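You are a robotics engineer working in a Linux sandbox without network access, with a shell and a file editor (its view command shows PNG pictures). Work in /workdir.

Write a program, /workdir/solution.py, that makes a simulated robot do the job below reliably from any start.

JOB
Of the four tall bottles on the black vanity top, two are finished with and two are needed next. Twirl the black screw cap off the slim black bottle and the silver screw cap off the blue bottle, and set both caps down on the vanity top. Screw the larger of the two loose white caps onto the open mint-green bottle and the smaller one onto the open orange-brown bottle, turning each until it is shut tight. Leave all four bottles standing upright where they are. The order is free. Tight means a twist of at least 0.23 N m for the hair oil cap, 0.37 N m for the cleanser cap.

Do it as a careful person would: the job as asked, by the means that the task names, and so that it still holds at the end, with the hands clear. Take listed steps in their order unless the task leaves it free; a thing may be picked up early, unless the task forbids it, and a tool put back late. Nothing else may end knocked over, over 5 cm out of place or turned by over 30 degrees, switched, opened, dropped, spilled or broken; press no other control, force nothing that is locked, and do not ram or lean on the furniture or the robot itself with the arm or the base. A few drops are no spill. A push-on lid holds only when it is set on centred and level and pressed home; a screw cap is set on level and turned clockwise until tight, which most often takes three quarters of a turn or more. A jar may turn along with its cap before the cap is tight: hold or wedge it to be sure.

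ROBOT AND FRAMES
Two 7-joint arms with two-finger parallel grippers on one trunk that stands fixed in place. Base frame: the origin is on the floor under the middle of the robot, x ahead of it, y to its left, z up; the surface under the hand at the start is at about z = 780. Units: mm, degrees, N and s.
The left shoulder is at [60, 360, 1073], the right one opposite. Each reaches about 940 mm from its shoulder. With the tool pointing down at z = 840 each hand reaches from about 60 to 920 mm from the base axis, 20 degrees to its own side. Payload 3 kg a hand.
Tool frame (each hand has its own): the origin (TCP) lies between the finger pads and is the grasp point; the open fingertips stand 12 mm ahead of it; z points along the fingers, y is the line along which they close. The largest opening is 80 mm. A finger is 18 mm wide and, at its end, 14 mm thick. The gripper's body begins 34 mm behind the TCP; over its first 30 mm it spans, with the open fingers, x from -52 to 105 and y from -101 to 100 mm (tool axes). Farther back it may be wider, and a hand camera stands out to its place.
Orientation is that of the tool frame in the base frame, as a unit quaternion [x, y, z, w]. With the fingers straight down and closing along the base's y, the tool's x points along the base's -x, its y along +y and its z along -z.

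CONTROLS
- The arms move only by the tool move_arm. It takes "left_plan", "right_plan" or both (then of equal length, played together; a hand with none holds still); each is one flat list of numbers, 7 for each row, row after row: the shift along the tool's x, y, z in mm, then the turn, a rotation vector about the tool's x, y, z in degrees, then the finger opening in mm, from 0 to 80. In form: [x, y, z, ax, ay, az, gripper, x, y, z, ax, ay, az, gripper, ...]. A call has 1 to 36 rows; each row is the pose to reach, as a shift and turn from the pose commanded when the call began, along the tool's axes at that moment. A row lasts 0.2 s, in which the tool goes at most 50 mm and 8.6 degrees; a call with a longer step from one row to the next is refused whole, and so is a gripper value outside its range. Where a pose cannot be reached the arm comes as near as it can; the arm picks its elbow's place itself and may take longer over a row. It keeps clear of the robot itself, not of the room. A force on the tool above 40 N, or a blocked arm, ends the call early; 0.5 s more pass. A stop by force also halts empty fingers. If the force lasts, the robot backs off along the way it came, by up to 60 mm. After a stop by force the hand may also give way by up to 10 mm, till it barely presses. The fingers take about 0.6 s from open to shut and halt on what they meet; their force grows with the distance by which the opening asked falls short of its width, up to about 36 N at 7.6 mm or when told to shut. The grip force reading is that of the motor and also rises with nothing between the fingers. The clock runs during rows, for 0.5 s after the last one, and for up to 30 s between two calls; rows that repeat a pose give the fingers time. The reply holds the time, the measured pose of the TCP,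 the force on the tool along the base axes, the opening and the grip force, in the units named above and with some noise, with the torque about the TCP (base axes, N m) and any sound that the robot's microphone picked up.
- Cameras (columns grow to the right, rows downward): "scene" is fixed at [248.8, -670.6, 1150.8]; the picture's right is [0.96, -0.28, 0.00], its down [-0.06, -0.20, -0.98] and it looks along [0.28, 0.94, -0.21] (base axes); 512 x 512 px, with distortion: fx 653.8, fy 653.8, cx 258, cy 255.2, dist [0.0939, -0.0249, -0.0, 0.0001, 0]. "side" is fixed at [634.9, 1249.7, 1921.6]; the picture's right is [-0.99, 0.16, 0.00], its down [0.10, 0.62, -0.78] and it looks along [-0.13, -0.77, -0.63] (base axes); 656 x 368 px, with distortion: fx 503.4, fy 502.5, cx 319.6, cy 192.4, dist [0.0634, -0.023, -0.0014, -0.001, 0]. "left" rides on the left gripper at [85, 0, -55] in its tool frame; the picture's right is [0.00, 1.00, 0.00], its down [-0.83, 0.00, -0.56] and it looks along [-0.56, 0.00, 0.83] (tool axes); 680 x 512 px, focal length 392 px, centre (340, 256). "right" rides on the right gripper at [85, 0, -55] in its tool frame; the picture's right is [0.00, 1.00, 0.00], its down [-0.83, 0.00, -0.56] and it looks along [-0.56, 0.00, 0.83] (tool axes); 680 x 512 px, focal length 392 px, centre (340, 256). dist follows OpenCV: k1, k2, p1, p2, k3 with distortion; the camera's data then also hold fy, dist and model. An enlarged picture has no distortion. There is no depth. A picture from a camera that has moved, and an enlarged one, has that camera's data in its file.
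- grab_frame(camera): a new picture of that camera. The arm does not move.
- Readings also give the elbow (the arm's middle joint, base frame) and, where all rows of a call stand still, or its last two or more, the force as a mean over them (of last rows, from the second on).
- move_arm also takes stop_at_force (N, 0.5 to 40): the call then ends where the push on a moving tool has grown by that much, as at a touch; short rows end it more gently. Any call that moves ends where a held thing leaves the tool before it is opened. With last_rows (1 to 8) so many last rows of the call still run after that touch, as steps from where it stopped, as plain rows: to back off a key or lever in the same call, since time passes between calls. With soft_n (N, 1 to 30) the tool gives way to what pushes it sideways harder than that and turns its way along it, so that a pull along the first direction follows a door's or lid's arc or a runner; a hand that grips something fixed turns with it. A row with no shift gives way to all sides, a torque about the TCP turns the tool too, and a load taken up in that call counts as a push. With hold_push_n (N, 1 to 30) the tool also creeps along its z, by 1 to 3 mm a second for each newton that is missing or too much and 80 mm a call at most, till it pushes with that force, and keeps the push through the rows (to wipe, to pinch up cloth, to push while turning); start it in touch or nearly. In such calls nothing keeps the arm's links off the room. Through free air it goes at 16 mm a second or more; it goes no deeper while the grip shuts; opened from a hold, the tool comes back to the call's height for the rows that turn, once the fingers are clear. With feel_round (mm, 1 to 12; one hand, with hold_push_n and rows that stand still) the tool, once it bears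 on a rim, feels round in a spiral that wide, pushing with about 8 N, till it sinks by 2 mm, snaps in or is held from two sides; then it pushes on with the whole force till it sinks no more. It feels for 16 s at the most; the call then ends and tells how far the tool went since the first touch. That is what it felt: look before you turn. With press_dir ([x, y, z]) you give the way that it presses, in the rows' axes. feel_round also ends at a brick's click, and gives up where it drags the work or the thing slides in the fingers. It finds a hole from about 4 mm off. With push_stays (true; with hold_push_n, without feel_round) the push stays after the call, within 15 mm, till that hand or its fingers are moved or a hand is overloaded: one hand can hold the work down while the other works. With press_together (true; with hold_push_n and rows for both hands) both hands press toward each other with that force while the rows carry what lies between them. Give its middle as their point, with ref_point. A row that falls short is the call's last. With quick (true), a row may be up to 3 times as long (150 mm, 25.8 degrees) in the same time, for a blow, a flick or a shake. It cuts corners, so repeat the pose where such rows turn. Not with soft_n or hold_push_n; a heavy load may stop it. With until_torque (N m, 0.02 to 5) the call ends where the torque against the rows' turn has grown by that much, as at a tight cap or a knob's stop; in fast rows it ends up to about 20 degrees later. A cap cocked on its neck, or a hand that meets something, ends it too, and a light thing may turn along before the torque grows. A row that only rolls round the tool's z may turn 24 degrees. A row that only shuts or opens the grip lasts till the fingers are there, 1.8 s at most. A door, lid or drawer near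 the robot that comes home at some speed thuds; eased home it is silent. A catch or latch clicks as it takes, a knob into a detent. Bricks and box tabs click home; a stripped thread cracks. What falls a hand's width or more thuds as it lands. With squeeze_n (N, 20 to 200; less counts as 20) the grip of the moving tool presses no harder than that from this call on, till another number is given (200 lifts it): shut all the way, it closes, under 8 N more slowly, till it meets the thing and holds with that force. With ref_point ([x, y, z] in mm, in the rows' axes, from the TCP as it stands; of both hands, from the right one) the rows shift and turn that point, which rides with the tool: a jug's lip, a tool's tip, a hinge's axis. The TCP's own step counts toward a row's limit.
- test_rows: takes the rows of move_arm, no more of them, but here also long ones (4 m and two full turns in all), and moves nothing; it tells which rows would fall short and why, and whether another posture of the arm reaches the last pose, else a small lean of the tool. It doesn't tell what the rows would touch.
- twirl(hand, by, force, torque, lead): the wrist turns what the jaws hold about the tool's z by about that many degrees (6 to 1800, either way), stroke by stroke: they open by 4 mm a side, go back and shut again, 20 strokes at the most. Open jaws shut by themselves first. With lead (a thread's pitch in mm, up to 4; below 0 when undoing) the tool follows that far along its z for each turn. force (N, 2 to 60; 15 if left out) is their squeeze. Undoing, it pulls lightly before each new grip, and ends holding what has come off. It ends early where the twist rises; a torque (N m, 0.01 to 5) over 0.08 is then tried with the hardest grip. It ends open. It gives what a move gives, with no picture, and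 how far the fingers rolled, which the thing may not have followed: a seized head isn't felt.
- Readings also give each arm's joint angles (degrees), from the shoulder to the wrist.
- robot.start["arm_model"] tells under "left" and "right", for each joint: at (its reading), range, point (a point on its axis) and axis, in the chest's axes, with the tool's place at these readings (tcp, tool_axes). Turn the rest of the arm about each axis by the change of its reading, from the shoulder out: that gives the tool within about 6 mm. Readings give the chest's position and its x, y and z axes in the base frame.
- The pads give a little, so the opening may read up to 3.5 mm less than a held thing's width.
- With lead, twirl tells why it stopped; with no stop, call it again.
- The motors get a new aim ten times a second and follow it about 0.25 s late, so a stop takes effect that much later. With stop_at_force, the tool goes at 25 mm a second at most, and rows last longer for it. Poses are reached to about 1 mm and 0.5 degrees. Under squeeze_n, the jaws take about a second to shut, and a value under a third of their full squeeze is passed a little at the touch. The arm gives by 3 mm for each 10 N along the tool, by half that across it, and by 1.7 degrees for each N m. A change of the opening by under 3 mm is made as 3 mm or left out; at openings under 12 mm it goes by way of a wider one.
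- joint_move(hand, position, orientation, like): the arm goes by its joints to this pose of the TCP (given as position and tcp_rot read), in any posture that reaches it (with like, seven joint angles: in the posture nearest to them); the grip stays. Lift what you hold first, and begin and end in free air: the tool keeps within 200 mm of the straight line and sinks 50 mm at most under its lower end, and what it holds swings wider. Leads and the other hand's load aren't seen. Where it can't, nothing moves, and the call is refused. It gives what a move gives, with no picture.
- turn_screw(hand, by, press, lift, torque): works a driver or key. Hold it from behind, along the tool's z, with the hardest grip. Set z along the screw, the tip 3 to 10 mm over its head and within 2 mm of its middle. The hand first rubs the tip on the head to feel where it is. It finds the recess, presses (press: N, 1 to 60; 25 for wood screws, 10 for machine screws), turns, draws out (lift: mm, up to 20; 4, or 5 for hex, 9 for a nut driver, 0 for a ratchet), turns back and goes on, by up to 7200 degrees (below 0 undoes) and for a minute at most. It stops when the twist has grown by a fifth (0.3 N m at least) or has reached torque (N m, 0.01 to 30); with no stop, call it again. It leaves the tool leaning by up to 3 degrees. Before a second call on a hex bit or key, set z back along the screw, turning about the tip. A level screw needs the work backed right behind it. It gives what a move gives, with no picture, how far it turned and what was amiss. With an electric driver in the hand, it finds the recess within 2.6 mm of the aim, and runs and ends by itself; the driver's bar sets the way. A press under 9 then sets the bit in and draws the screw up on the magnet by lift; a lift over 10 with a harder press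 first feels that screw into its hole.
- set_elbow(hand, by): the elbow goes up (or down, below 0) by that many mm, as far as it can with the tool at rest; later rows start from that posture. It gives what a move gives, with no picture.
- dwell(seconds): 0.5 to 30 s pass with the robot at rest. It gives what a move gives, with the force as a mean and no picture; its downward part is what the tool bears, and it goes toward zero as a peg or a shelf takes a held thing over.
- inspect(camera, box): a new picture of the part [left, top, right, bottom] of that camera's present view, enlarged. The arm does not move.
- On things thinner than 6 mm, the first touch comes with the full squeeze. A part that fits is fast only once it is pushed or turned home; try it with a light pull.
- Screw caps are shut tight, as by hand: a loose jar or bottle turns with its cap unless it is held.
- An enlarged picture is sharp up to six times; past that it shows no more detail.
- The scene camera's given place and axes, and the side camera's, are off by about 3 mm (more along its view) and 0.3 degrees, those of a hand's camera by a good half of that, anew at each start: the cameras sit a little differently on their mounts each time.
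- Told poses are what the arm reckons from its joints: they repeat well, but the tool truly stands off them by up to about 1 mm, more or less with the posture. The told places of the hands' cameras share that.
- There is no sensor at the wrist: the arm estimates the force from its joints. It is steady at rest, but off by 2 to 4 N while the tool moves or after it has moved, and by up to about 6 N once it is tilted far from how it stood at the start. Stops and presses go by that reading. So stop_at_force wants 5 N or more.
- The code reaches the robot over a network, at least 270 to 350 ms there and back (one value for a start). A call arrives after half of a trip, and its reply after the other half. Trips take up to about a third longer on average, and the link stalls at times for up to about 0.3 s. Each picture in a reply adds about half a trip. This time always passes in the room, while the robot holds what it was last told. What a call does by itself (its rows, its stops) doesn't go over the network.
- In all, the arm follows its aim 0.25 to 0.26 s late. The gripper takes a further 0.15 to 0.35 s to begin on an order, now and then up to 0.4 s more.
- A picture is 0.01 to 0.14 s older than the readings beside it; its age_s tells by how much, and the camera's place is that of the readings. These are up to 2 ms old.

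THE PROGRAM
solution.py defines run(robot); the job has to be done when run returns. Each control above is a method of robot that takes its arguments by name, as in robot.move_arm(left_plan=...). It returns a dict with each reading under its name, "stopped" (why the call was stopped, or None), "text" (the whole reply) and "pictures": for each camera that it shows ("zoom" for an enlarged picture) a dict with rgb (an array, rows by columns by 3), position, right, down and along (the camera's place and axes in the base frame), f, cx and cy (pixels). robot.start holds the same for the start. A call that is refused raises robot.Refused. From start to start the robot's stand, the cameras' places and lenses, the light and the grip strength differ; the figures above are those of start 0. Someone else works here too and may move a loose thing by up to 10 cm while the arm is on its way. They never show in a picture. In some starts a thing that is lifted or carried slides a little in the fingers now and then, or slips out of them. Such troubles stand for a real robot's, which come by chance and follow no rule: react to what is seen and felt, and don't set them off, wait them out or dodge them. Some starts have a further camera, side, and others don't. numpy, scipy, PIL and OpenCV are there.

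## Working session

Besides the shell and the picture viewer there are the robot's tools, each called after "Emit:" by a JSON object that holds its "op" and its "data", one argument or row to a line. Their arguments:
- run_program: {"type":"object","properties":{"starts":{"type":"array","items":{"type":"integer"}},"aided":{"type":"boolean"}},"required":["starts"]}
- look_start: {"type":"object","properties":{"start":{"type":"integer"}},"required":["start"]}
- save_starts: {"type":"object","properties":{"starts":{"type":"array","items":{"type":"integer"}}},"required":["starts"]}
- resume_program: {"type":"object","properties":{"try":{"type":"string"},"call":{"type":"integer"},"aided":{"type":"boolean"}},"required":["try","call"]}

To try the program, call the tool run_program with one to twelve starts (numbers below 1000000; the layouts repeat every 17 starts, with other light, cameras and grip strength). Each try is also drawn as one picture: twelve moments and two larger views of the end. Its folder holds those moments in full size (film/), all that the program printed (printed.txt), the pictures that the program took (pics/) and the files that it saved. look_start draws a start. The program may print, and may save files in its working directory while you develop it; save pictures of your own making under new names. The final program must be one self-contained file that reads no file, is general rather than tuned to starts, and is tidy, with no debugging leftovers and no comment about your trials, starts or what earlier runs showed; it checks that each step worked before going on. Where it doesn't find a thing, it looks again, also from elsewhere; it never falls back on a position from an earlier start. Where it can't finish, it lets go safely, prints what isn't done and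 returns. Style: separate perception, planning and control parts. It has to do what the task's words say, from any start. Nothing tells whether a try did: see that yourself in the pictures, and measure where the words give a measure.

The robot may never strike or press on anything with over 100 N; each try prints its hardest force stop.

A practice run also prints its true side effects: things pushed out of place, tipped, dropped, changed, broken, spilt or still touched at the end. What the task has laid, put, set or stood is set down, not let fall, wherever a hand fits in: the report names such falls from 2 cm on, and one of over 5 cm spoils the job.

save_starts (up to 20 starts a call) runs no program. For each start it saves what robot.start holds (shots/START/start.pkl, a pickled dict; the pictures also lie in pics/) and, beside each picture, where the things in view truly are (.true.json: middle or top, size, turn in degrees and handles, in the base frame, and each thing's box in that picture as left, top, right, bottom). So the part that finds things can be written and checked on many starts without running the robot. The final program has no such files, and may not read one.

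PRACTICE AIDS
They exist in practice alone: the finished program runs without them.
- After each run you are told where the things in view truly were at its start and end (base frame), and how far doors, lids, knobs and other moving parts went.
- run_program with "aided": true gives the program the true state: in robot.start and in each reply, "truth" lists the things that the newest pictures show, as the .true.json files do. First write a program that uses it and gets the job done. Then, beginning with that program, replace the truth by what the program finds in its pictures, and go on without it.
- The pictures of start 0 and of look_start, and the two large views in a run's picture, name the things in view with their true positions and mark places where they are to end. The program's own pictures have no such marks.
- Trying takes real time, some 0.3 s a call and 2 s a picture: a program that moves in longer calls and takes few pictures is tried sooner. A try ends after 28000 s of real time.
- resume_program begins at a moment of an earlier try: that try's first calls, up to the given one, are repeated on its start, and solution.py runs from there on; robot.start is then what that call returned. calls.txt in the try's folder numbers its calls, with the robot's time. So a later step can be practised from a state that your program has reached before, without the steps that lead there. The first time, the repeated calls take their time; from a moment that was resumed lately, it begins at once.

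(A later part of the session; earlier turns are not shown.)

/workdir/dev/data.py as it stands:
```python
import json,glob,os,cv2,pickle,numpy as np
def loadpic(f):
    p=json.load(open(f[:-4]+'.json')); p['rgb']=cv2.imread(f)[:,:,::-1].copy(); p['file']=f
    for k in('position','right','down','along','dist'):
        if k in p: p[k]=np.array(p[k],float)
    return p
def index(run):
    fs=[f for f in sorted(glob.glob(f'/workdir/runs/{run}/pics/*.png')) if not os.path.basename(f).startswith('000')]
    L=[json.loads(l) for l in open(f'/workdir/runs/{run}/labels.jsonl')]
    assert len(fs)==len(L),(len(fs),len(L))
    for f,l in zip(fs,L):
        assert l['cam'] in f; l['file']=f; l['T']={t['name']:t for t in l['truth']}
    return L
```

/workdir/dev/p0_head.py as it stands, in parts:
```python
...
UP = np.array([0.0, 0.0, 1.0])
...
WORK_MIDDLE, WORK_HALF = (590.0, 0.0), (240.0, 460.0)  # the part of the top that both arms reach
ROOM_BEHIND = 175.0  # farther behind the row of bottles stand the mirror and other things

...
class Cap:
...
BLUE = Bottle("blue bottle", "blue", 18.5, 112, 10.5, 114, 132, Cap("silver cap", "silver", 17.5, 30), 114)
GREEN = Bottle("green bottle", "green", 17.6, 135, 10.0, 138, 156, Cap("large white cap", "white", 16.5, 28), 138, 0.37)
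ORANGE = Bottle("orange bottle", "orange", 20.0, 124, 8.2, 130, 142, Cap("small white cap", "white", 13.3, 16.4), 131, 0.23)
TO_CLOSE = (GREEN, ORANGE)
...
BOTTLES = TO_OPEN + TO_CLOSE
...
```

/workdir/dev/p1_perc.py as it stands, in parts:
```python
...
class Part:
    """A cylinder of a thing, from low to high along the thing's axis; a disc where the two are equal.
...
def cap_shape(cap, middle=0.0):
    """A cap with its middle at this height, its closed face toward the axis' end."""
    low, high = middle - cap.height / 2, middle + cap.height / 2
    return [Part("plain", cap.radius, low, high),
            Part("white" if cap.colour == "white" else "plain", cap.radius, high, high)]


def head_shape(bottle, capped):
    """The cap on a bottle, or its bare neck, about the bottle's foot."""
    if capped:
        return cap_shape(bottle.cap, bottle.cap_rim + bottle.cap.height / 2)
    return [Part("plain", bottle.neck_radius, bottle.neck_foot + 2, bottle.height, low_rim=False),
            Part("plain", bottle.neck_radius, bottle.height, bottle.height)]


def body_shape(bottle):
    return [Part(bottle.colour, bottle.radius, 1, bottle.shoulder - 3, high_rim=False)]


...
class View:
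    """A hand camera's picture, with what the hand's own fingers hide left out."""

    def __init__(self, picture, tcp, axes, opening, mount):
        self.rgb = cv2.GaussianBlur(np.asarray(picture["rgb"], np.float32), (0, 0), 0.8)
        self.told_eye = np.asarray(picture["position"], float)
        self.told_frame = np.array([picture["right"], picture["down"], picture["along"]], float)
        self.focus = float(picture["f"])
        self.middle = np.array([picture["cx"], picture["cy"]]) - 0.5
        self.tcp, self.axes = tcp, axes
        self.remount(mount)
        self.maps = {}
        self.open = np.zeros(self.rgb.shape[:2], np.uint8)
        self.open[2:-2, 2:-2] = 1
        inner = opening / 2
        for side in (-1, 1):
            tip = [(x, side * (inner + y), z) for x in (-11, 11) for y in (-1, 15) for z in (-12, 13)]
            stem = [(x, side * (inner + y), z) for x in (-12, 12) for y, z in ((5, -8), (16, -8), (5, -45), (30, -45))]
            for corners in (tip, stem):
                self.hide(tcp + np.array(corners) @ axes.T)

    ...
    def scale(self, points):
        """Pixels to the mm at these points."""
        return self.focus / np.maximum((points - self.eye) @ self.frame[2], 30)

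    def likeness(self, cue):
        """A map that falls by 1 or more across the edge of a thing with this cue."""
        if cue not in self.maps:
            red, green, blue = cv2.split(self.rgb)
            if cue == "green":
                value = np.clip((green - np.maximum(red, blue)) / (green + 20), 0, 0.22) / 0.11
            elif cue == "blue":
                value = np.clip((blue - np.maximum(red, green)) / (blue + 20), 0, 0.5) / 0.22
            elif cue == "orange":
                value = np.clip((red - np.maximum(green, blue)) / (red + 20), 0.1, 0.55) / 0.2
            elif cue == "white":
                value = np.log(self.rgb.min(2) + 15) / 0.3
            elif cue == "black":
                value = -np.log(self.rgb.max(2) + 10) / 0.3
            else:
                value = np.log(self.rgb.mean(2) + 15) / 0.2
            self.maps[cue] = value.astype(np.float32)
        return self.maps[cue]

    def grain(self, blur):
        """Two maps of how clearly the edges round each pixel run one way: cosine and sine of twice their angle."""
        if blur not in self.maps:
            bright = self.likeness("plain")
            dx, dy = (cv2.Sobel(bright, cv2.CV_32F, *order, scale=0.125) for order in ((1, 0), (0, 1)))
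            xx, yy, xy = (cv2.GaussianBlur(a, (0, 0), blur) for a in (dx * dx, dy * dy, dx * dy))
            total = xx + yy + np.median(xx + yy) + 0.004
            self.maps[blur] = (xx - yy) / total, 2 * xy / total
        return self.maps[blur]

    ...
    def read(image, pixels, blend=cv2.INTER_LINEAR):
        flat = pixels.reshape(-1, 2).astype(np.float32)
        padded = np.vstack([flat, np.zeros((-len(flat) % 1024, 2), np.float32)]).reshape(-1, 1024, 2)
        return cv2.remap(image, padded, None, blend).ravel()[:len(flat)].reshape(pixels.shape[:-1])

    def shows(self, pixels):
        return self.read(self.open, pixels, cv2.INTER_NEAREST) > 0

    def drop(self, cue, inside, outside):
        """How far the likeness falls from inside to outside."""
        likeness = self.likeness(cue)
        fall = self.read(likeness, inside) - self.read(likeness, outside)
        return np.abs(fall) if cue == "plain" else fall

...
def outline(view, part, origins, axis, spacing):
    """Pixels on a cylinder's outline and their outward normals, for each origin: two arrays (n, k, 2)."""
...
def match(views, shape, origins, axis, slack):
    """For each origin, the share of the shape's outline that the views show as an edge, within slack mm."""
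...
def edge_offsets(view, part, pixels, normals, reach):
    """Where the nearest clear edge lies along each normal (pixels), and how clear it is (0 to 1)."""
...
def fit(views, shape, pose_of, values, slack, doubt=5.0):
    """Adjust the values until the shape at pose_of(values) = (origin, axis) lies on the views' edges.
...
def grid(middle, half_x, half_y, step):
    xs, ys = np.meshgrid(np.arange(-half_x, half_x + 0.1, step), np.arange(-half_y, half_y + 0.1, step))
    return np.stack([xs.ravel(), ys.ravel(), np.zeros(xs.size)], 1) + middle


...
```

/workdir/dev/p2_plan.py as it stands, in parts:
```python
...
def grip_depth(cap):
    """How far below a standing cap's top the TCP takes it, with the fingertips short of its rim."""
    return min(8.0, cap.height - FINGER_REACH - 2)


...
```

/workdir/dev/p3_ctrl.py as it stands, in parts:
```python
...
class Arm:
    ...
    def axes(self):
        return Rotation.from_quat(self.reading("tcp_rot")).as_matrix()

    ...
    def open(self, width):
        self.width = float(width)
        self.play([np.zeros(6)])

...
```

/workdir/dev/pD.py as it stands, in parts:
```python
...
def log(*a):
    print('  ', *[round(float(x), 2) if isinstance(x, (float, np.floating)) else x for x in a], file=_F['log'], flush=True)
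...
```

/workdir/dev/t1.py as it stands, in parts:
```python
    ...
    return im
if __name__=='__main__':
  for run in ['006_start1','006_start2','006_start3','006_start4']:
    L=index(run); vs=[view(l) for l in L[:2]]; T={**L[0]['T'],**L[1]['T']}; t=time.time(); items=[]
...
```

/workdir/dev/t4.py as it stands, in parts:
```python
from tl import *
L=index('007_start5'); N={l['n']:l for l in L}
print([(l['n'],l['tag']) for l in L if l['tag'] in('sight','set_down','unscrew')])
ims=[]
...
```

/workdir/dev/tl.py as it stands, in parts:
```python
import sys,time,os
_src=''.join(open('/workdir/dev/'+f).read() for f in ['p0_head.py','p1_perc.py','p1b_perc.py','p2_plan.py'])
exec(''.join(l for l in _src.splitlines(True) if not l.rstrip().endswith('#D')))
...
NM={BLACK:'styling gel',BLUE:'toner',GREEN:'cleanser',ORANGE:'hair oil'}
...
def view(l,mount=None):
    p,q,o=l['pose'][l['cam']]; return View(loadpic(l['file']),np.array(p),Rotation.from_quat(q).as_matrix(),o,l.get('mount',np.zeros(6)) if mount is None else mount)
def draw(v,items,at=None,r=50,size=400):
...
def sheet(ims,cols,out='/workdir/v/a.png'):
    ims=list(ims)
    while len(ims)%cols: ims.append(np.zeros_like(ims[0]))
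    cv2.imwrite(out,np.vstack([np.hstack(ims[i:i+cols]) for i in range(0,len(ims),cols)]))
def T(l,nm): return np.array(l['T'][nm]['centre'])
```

View /workdir/v/a.png

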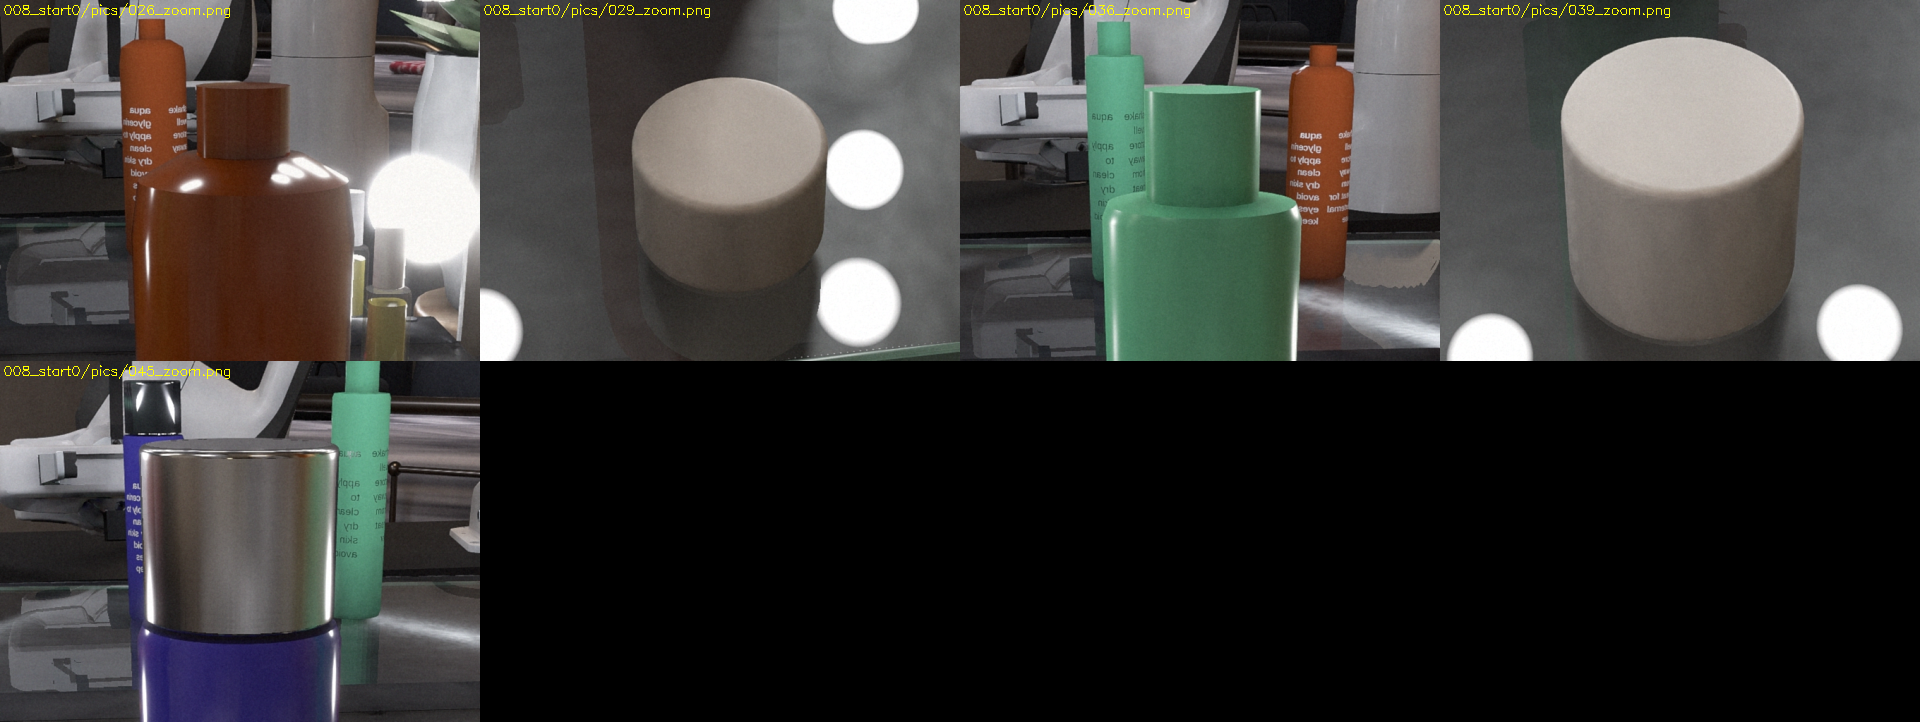

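```bash
cd /workdir/dev; cat > t5.py <<'E'
from tl import *
from scipy.optimize import least_squares
def zv(f):
    v=View(loadpic(f),np.array([0,0,5000.]),np.eye(3),80,np.zeros(6)); v.open[2:-2,2:-2]=1; return v
def gfit(views,model,x0,prior,slack=(3,2,1,.6,.4,.4),cnt=None):
    x=np.array(x0,float); K=np.diag(2/np.array(prior,float)**2)
    def tr(x):
        return [(v,p,outline(v,Part(p.cue,p.radius,p.low,p.high,p.low_rim,p.high_rim),o,a,s)) for v in views for (p,o,a,s) in model(x,v)]
    for w in slack:
        M=[tr(x+1e-3*e) for e in np.eye(len(x))]; A=K.copy(); b=K@(x0-x); res=[]
        for i,(v,p,(px,n)) in enumerate(tr(x)):
            px,n=px[0],n[0]; seen=v.shows(px-3*n)&v.shows(px+3*n)
            if any(m[i][2][0].shape[1]!=len(px) for m in M) or seen.sum()<4: continue
            reach=np.ceil(max(2.5,w*v.scale(model(x,v)[0][1]+p.high*UP))); off,cl=edge_offsets(v,p,px[seen],n[seen],reach)
            S=np.stack([((m[i][2][0][0]-px)*n).sum(1)[seen]/1e-3 for m in M]); Wt=S*cl/(1+(off/(.4*reach))**2); A+=Wt@S.T; b+=Wt@off; res+=list(off[cl>.5])
        x+=np.linalg.solve(A,b)
    return x,np.median(np.abs(res))
if __name__=='__main__':
  P='/workdir/runs/008_start0/pics/'; ims=[]
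  for f,c,cap in(('039',[492,9,785],GREEN.cap),('029',[504,-120,785],ORANGE.cap)):
    v=zv(P+f+'_zoom.png')
    def model(x,v): return [(Part('plain',cap.radius,0,x[3],True,False),x[:3],UP,.7),(Part('plain',x[4],x[5],x[5],False,True),x[:3],UP,.7)]
    x,r=gfit([v],model,[*c,cap.height-1.2,cap.radius-.3,cap.height-1],[5,5,5,.001,3,3]); print(cap.name,x,r)
    ims.append(draw(v,[([m[0]],m[1],UP) for m in model(x,v)]+[([Part('plain',cap.radius-1.2,cap.height,cap.height)],x[:3],UP)]))
  for f,c,b,z0 in(('036',[581,19,785],GREEN,135),('026',[594,-111,785],ORANGE,124)):
    v=zv(P+f+'_zoom.png')
    def model(x,v): return [(Part('plain',x[3],b.neck_foot+2,b.height,False,True),x[:3],UP,.7),(Part('plain',b.radius,b.shoulder-30,b.shoulder-10,False,False),x[:3],UP,.7),(Part('plain',x[4],x[5],x[5]),x[:3],UP,.7)]
    x,r=gfit([v],model,[*c,b.neck_radius,b.radius-.6,z0],[5,5,5,3,3,3]); print(b.name,x,r)
    ims.append(draw(v,[([m[0]],m[1],UP) for m in model(x,v)]))
  sheet(ims,2)
E
python3 t5.py
```

```text
large white cap [491.9    9.04 784.11  26.8   16.38  27.27] 0.2327554815091713
small white cap [ 501.98 -120.67  786.66   15.2    13.09   15.02] 0.18262147194091624
green bottle [576.1   18.42 784.14   9.93  16.66 137.15] 0.4176607117107338
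orange bottle [ 590.1  -110.86  784.4     7.93   18.76  126.13] 0.6210418029417977
```

View /workdir/v/a.png

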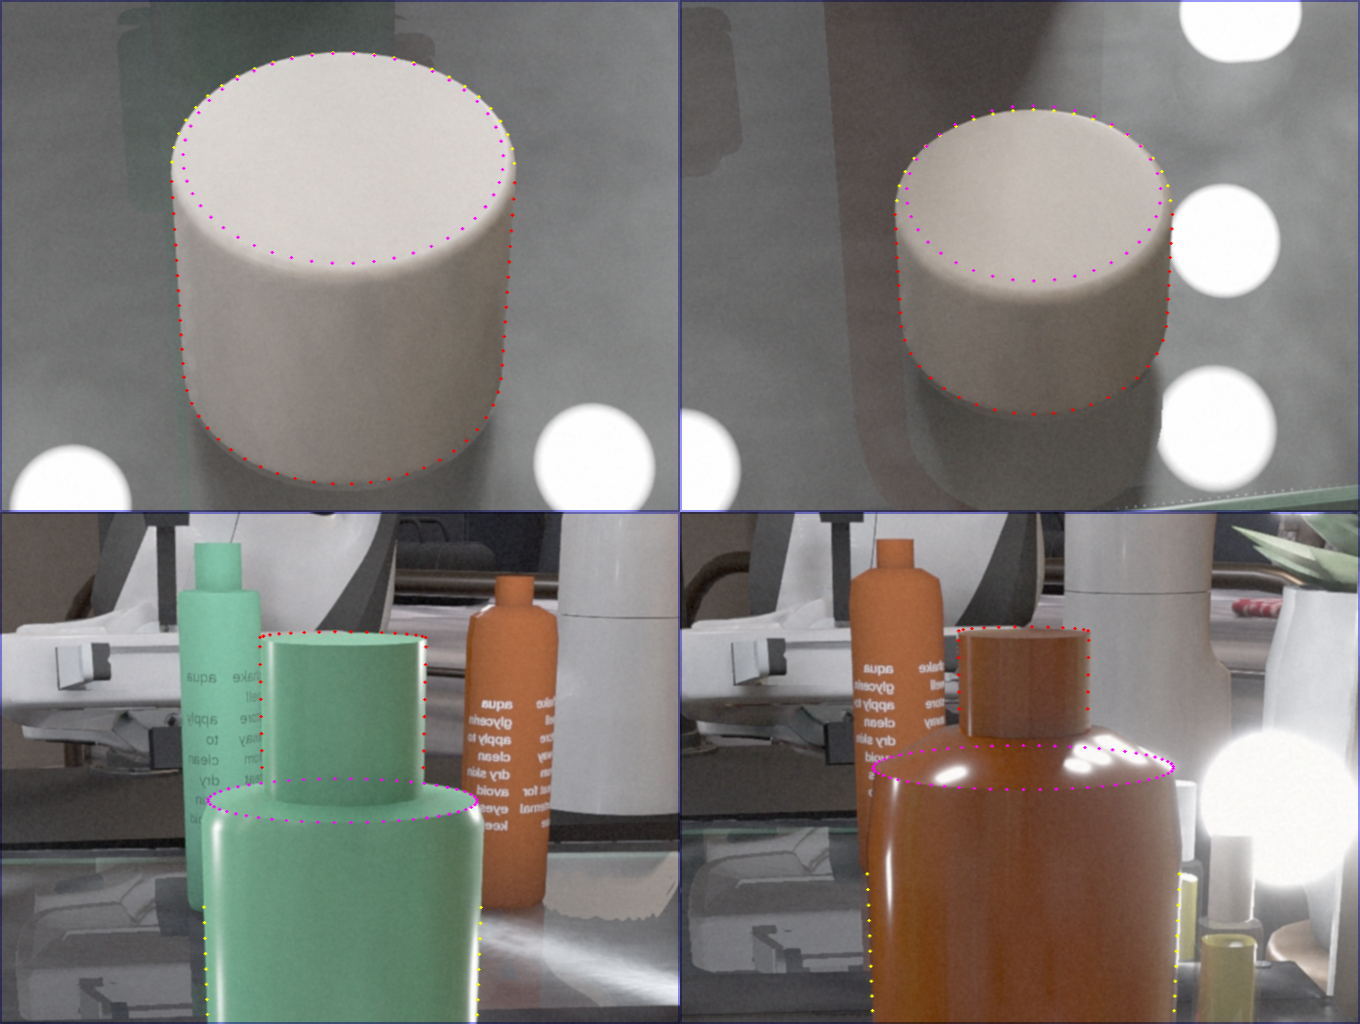

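```bash
cd /workdir/dev; python3 - <<'E'
s=open('p1_perc.py').read()
s=s.replace('''    low, high = middle - cap.height / 2, middle + cap.height / 2
    return [Part("plain", cap.radius, low, high),
            Part("white" if cap.colour == "white" else "plain", cap.radius, high, high)]
''','''    low, high = middle - cap.height / 2, middle + cap.height / 2 - CHAMFER
    return [Part("plain", cap.radius, low, high),
            Part("white" if cap.colour == "white" else "plain", cap.radius - CHAMFER / 3, high, high)]
''')
s=s.replace('''def body_shape(bottle):''','''def top_shape(bottle, capped):
    """What is seen of a held bottle from above."""
    if capped:
        return head_shape(bottle, capped)
    return [Part("plain", bottle.radius, bottle.shoulder - 35, bottle.shoulder - 10, low_rim=False, high_rim=False),
            Part("plain", bottle.radius - CHAMFER, bottle.shoulder, bottle.shoulder, low_rim=False),
            Part("plain", bottle.neck_radius, bottle.height, bottle.height)]


def body_shape(bottle):''')
s=s.replace('''            else:
                value = np.log(self.rgb.mean(2) + 15) / 0.2
''','''            else:
                value = np.log(self.rgb + 15) / 0.35
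''')
s=s.replace('''        """A map that falls by 1 or more across the edge of a thing with this cue."""''','''        """A map that falls by 1 or more across the edge of a thing with this cue; the plain one is in colour."""''')
s=s.replace('''(cv2.GaussianBlur(a, (0, 0), blur) for a in''','''(cv2.GaussianBlur(a.sum(2), (0, 0), blur) for a in''')
s=s.replace('''        return cv2.remap(image, padded, None, blend).ravel()[:len(flat)].reshape(pixels.shape[:-1])''','''        values = cv2.remap(image, padded, None, blend).reshape(-1, *image.shape[2:])
        return values[:len(flat)].reshape(pixels.shape[:-1] + image.shape[2:])''')
s=s.replace('''return np.abs(fall) if cue == "plain" else fall''','''return np.linalg.norm(fall, axis=-1) if cue == "plain" else fall''')
s=s.replace('''    def __init__(self, picture, tcp, axes, opening, mount):''','''    def __init__(self, picture, tcp, axes, opening, mount):''')
s=s.replace('''        inner = opening / 2
''','''        inner = opening / 2 + (HELD_MARGIN if opening < 40 else 0)
''')
open('p1_perc.py','w').write(s)
s=open('p0_head.py').read()
s=s.replace('''ROOM_BEHIND =''','''CHAMFER = 1.0  # of the caps' tops and the bottles' shoulders
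ROOM_BEHIND =''')
s=s.replace('20.0, 124, 8.2, 130, 142, Cap("small white cap", "white", 13.3, 16.4)','20.0, 126, 8.1, 130, 142, Cap("small white cap", "white", 13.3, 16.2)')
s=s.replace('17.6, 135, 10.0','17.7, 137, 10.0')
open('p0_head.py','w').write(s)
E
sed -i 's/^SURE = /HELD_MARGIN = 7.0  # a held thing hides this much of each pad\nSURE = /' p1_perc.py
cat > t6.py <<'E'
from tl import *
def inhand(view,cap,x0,tilts):
    def pose_of(values):
        return view.tcp + view.axes @ np.array(values[:3]), view.axes @ np.array([np.sin(np.radians(values[3])), 0, -np.cos(np.radians(values[3]))])
    shape = [replace(p,cue='plain') for p in cap_shape(cap)]
    middles = x0 + np.vstack([grid(0, 10, 10, 1.25)[:, [0, 2, 1]]+[0,y,0] for y in(-1.5,0,1.5)])
    scores = np.array([match([view], shape, view.tcp + middles @ view.axes.T, pose_of([0, 0, 0, tilt])[1], 1.0) for tilt in tilts])
    tilt, middle = np.unravel_index(np.argmax(scores), np.shape(scores))
    values = fit([view], shape, pose_of, [*middles[middle], tilts[tilt]], 1.5)
    values = fit([view], shape, pose_of, values, 0.8)
    o,a=pose_of(values)
    return values, match([view],shape,o[None],a,1.0)[0], scores[np.abs(tilts)>15].max(), scores[tilts==0].max(), (shape,o,a)
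from dataclasses import replace
ims=[]
for run in ['006_start1','006_start2','006_start3','006_start4','007_start5']:
  for l in index(run):
    p,q,o=l['pose'][l['cam']]; R=Rotation.from_quat(q).as_matrix()
    if o>40 or R[2,2]>-.5: continue
    for b in BOTTLES:
        nm=NM[b]+' cap'
        if nm in l['T'] and np.linalg.norm(T(l,nm)-p)<15 and abs(o-2*b.cap.radius)<3 and not(l.get('n',0)>225 and l['tag']=='set_down' and l['n']<520):
            v=view(l); x0=np.array([0,0,b.cap.height/2-grip_depth(b.cap)])
            x,q,far,zero,item=inhand(v,b.cap,x0,np.arange(-48,49,6))
            print(run[4:],l['tag'][:6],b.cap.name[:6],x[:3]-(T(l,nm)-p)@R,round(x[3],1),l['T'][nm]['tilt'],'q %.2f far %.2f zero %.2f'%(q,far,zero))
            ims.append(draw(v,[item],v.tcp+v.axes@x0,30,200))
sheet(ims,9)
E
python3 t6.py | paste - -
```

```text
start1 grippe large  [0.23 0.69 2.36] 1.5 0 q 0.83 far 0.73 zero 0.81	start1 grippe large  [-0.2   0.6   2.54] 1.2 0 q 0.83 far 0.67 zero 0.80
start1 lifted large  [0.35 0.1  2.31] -1.4 0 q 0.79 far 0.78 zero 0.79	start1 over:c large  [10.93  0.56 -1.98] 42.6 0 q 0.32 far 0.84 zero 0.77
start1 seated large  [11.08  0.74 -2.13] 42.6 0 q 0.42 far 0.82 zero 0.75	start1 grippe small  [0.09 0.64 1.64] -0.7 0 q 0.79 far 0.60 zero 0.81
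start1 lifted small  [0.12 0.53 2.01] -1.2 0 q 0.76 far 0.53 zero 0.74	start1 over:h small  [0.49 0.63 2.37] -0.7 0 q 0.80 far 0.66 zero 0.83
start1 seated small  [1.46 0.21 1.46] -1.2 0 q 0.83 far 0.79 zero 0.86	start1 lifted black  [ 2.08  1.11 -5.1 ] 0.3 1 q 0.68 far 0.58 zero 0.68
start1 low:st black  [ 2.26  1.07 -5.01] -0.2 1 q 0.79 far 0.67 zero 0.79	start1 lifted silver [ 1.52  0.64 -5.  ] 0.2 0 q 0.76 far 0.61 zero 0.77
start1 low:to silver [ 2.16  1.15 -3.9 ] 1.1 0 q 0.80 far 0.74 zero 0.83	start2 grippe large  [-0.2  -0.32 -0.75] 1.3 0 q 0.75 far 0.63 zero 0.71
start2 lifted large  [ 0.12 -0.1  -1.74] -1.5 0 q 0.83 far 0.78 zero 0.80	start2 over:c large  [-0.02  0.1  -0.81] -0.4 1 q 0.78 far 0.65 zero 0.76
start2 seated large  [11.33 -0.3  -5.03] 44.0 1 q 0.45 far 0.81 zero 0.76	start2 grippe small  [ 1.54  0.24 -1.86] -1.5 0 q 0.69 far 0.54 zero 0.71
start2 lifted small  [ 1.12 -0.05 -2.12] -2.0 0 q 0.75 far 0.58 zero 0.73	start2 over:h small  [ 1.3  -0.75 -1.39] -1.5 0 q 0.75 far 0.58 zero 0.78
start2 seated small  [ 1.3  -0.44 -1.63] -1.6 0 q 0.75 far 0.57 zero 0.75	start2 lifted black  [ 0.06 -1.06 -0.53] -1.1 0 q 0.77 far 0.75 zero 0.76
start2 low:st black  [ 1.47 -0.77 -0.55] -0.8 0 q 0.80 far 0.70 zero 0.80	start2 lifted silver [ 0.77 -1.85 -0.56] 0.4 0 q 0.77 far 0.62 zero 0.78
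start2 low:to silver [ 0.4  -0.26 -0.36] -0.6 1 q 0.85 far 0.67 zero 0.84	start3 grippe large  [-0.1  -1.31 -1.32] -0.7 0 q 0.82 far 0.72 zero 0.81
start3 lifted large  [-0.06 -1.24 -1.79] -0.9 1 q 0.87 far 0.77 zero 0.81	start3 over:c large  [-0.35 -1.53 -1.02] -0.5 0 q 0.76 far 0.65 zero 0.73
start3 seated large  [-0.43 -1.52 -0.98] -0.3 0 q 0.79 far 0.63 zero 0.78	start3 grippe small  [ 1.08 -1.27 -2.17] -1.1 0 q 0.79 far 0.67 zero 0.83
start3 lifted small  [ 1.65 -1.07 -1.74] -1.1 0 q 0.73 far 0.60 zero 0.73	start3 over:h small  [ 1.09 -1.13 -2.29] -0.9 0 q 0.75 far 0.65 zero 0.78
start3 seated small  [ 0.97 -0.76 -1.81] -1.0 0 q 0.77 far 0.61 zero 0.77	start3 lifted black  [ 0.25 -1.02 -8.6 ] -24.2 0 q 0.75 far 0.74 zero 0.72
start3 low:st black  [-1.63 -1.43  0.61] -1.0 0 q 0.78 far 0.71 zero 0.76	start3 lifted silver [-1.65 -1.47  1.46] 0.3 0 q 0.80 far 0.63 zero 0.82
start3 low:to silver [-2.79 -1.4   0.65] -0.7 1 q 0.85 far 0.62 zero 0.82	start4 grippe large  [-0.02  0.29  2.83] 1.2 0 q 0.81 far 0.66 zero 0.77
start4 lifted large  [-0.33  0.93  3.01] -1.4 0 q 0.79 far 0.79 zero 0.80	start4 over:c large  [0.1  0.25 2.94] -1.5 0 q 0.78 far 0.74 zero 0.78
start4 seated large  [12.16  0.91 -1.84] 42.7 0 q 0.43 far 0.80 zero 0.77	start4 grippe small  [0.58 1.34 2.35] -0.8 0 q 0.83 far 0.62 zero 0.84
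start4 lifted small  [0.52 0.93 2.45] -1.3 0 q 0.62 far 0.52 zero 0.69	start4 over:h small  [0.43 0.95 1.7 ] -1.0 0 q 0.81 far 0.64 zero 0.84
start4 seated small  [0.64 0.75 2.27] -0.9 0 q 0.81 far 0.63 zero 0.83	start4 lifted black  [-2.53 -0.95  1.57] -1.6 0 q 0.77 far 0.68 zero 0.76
start4 low:st black  [-2.93 -1.13  1.05] -1.7 1 q 0.83 far 0.70 zero 0.82	start4 lifted silver [-2.12 -0.3   0.9 ] -0.4 1 q 0.79 far 0.62 zero 0.79
start4 low:to silver [-2.81 -1.19  2.18] 1.0 1 q 0.85 far 0.65 zero 0.87	start5 pick large  [-1.39  0.08  1.79] 0.8 0 q 0.80 far 0.68 zero 0.78
start5 sight large  [-1.27 -0.37  1.31] -1.6 0 q 0.79 far 0.78 zero 0.78	start5 sight large  [-2.46  0.38  2.03] -0.8 0 q 0.73 far 0.57 zero 0.72
start5 set_do large  [-1.99 -0.64  1.65] -0.5 1 q 0.72 far 0.72 zero 0.73	start5 pick large  [-2.09 -0.26  1.8 ] 1.2 0 q 0.75 far 0.63 zero 0.71
start5 sight large  [ 9.8   0.39 -2.21] 44.1 0 q 0.35 far 0.73 zero 0.72	start5 sight large  [-1.97 -0.2   1.34] -0.7 0 q 0.71 far 0.58 zero 0.71
start5 set_do large  [-2.13 -0.33  2.14] -0.2 1 q 0.72 far 0.68 zero 0.71	start5 pick small  [-0.75  0.28  1.12] -0.9 0 q 0.74 far 0.55 zero 0.74
start5 sight small  [-0.31 -0.14  1.18] -1.2 0 q 0.72 far 0.59 zero 0.73	start5 sight small  [-2.1   1.02  1.81] -0.3 0 q 0.59 far 0.54 zero 0.58
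start5 set_do small  [-1.1   0.41  1.27] 1.3 42 q 0.66 far 0.65 zero 0.66	start5 set_do small  [2.15 0.75 0.46] 48.0 42 q 0.49 far 0.67 zero 0.62
start5 set_do small  [-5.7   0.64  8.57] 47.8 41 q 0.43 far 0.68 zero 0.61	start5 unscre black  [-1.84 -0.59  1.07] -0.6 1 q 0.72 far 0.60 zero 0.73
start5 unscre silver [-2.19 -0.93  1.84] 0.9 0 q 0.76 far 0.50 zero 0.75	start5 set_do silver [-3.39 -0.25  2.45] -1.3 0 q 0.83 far 0.56 zero 0.81
```

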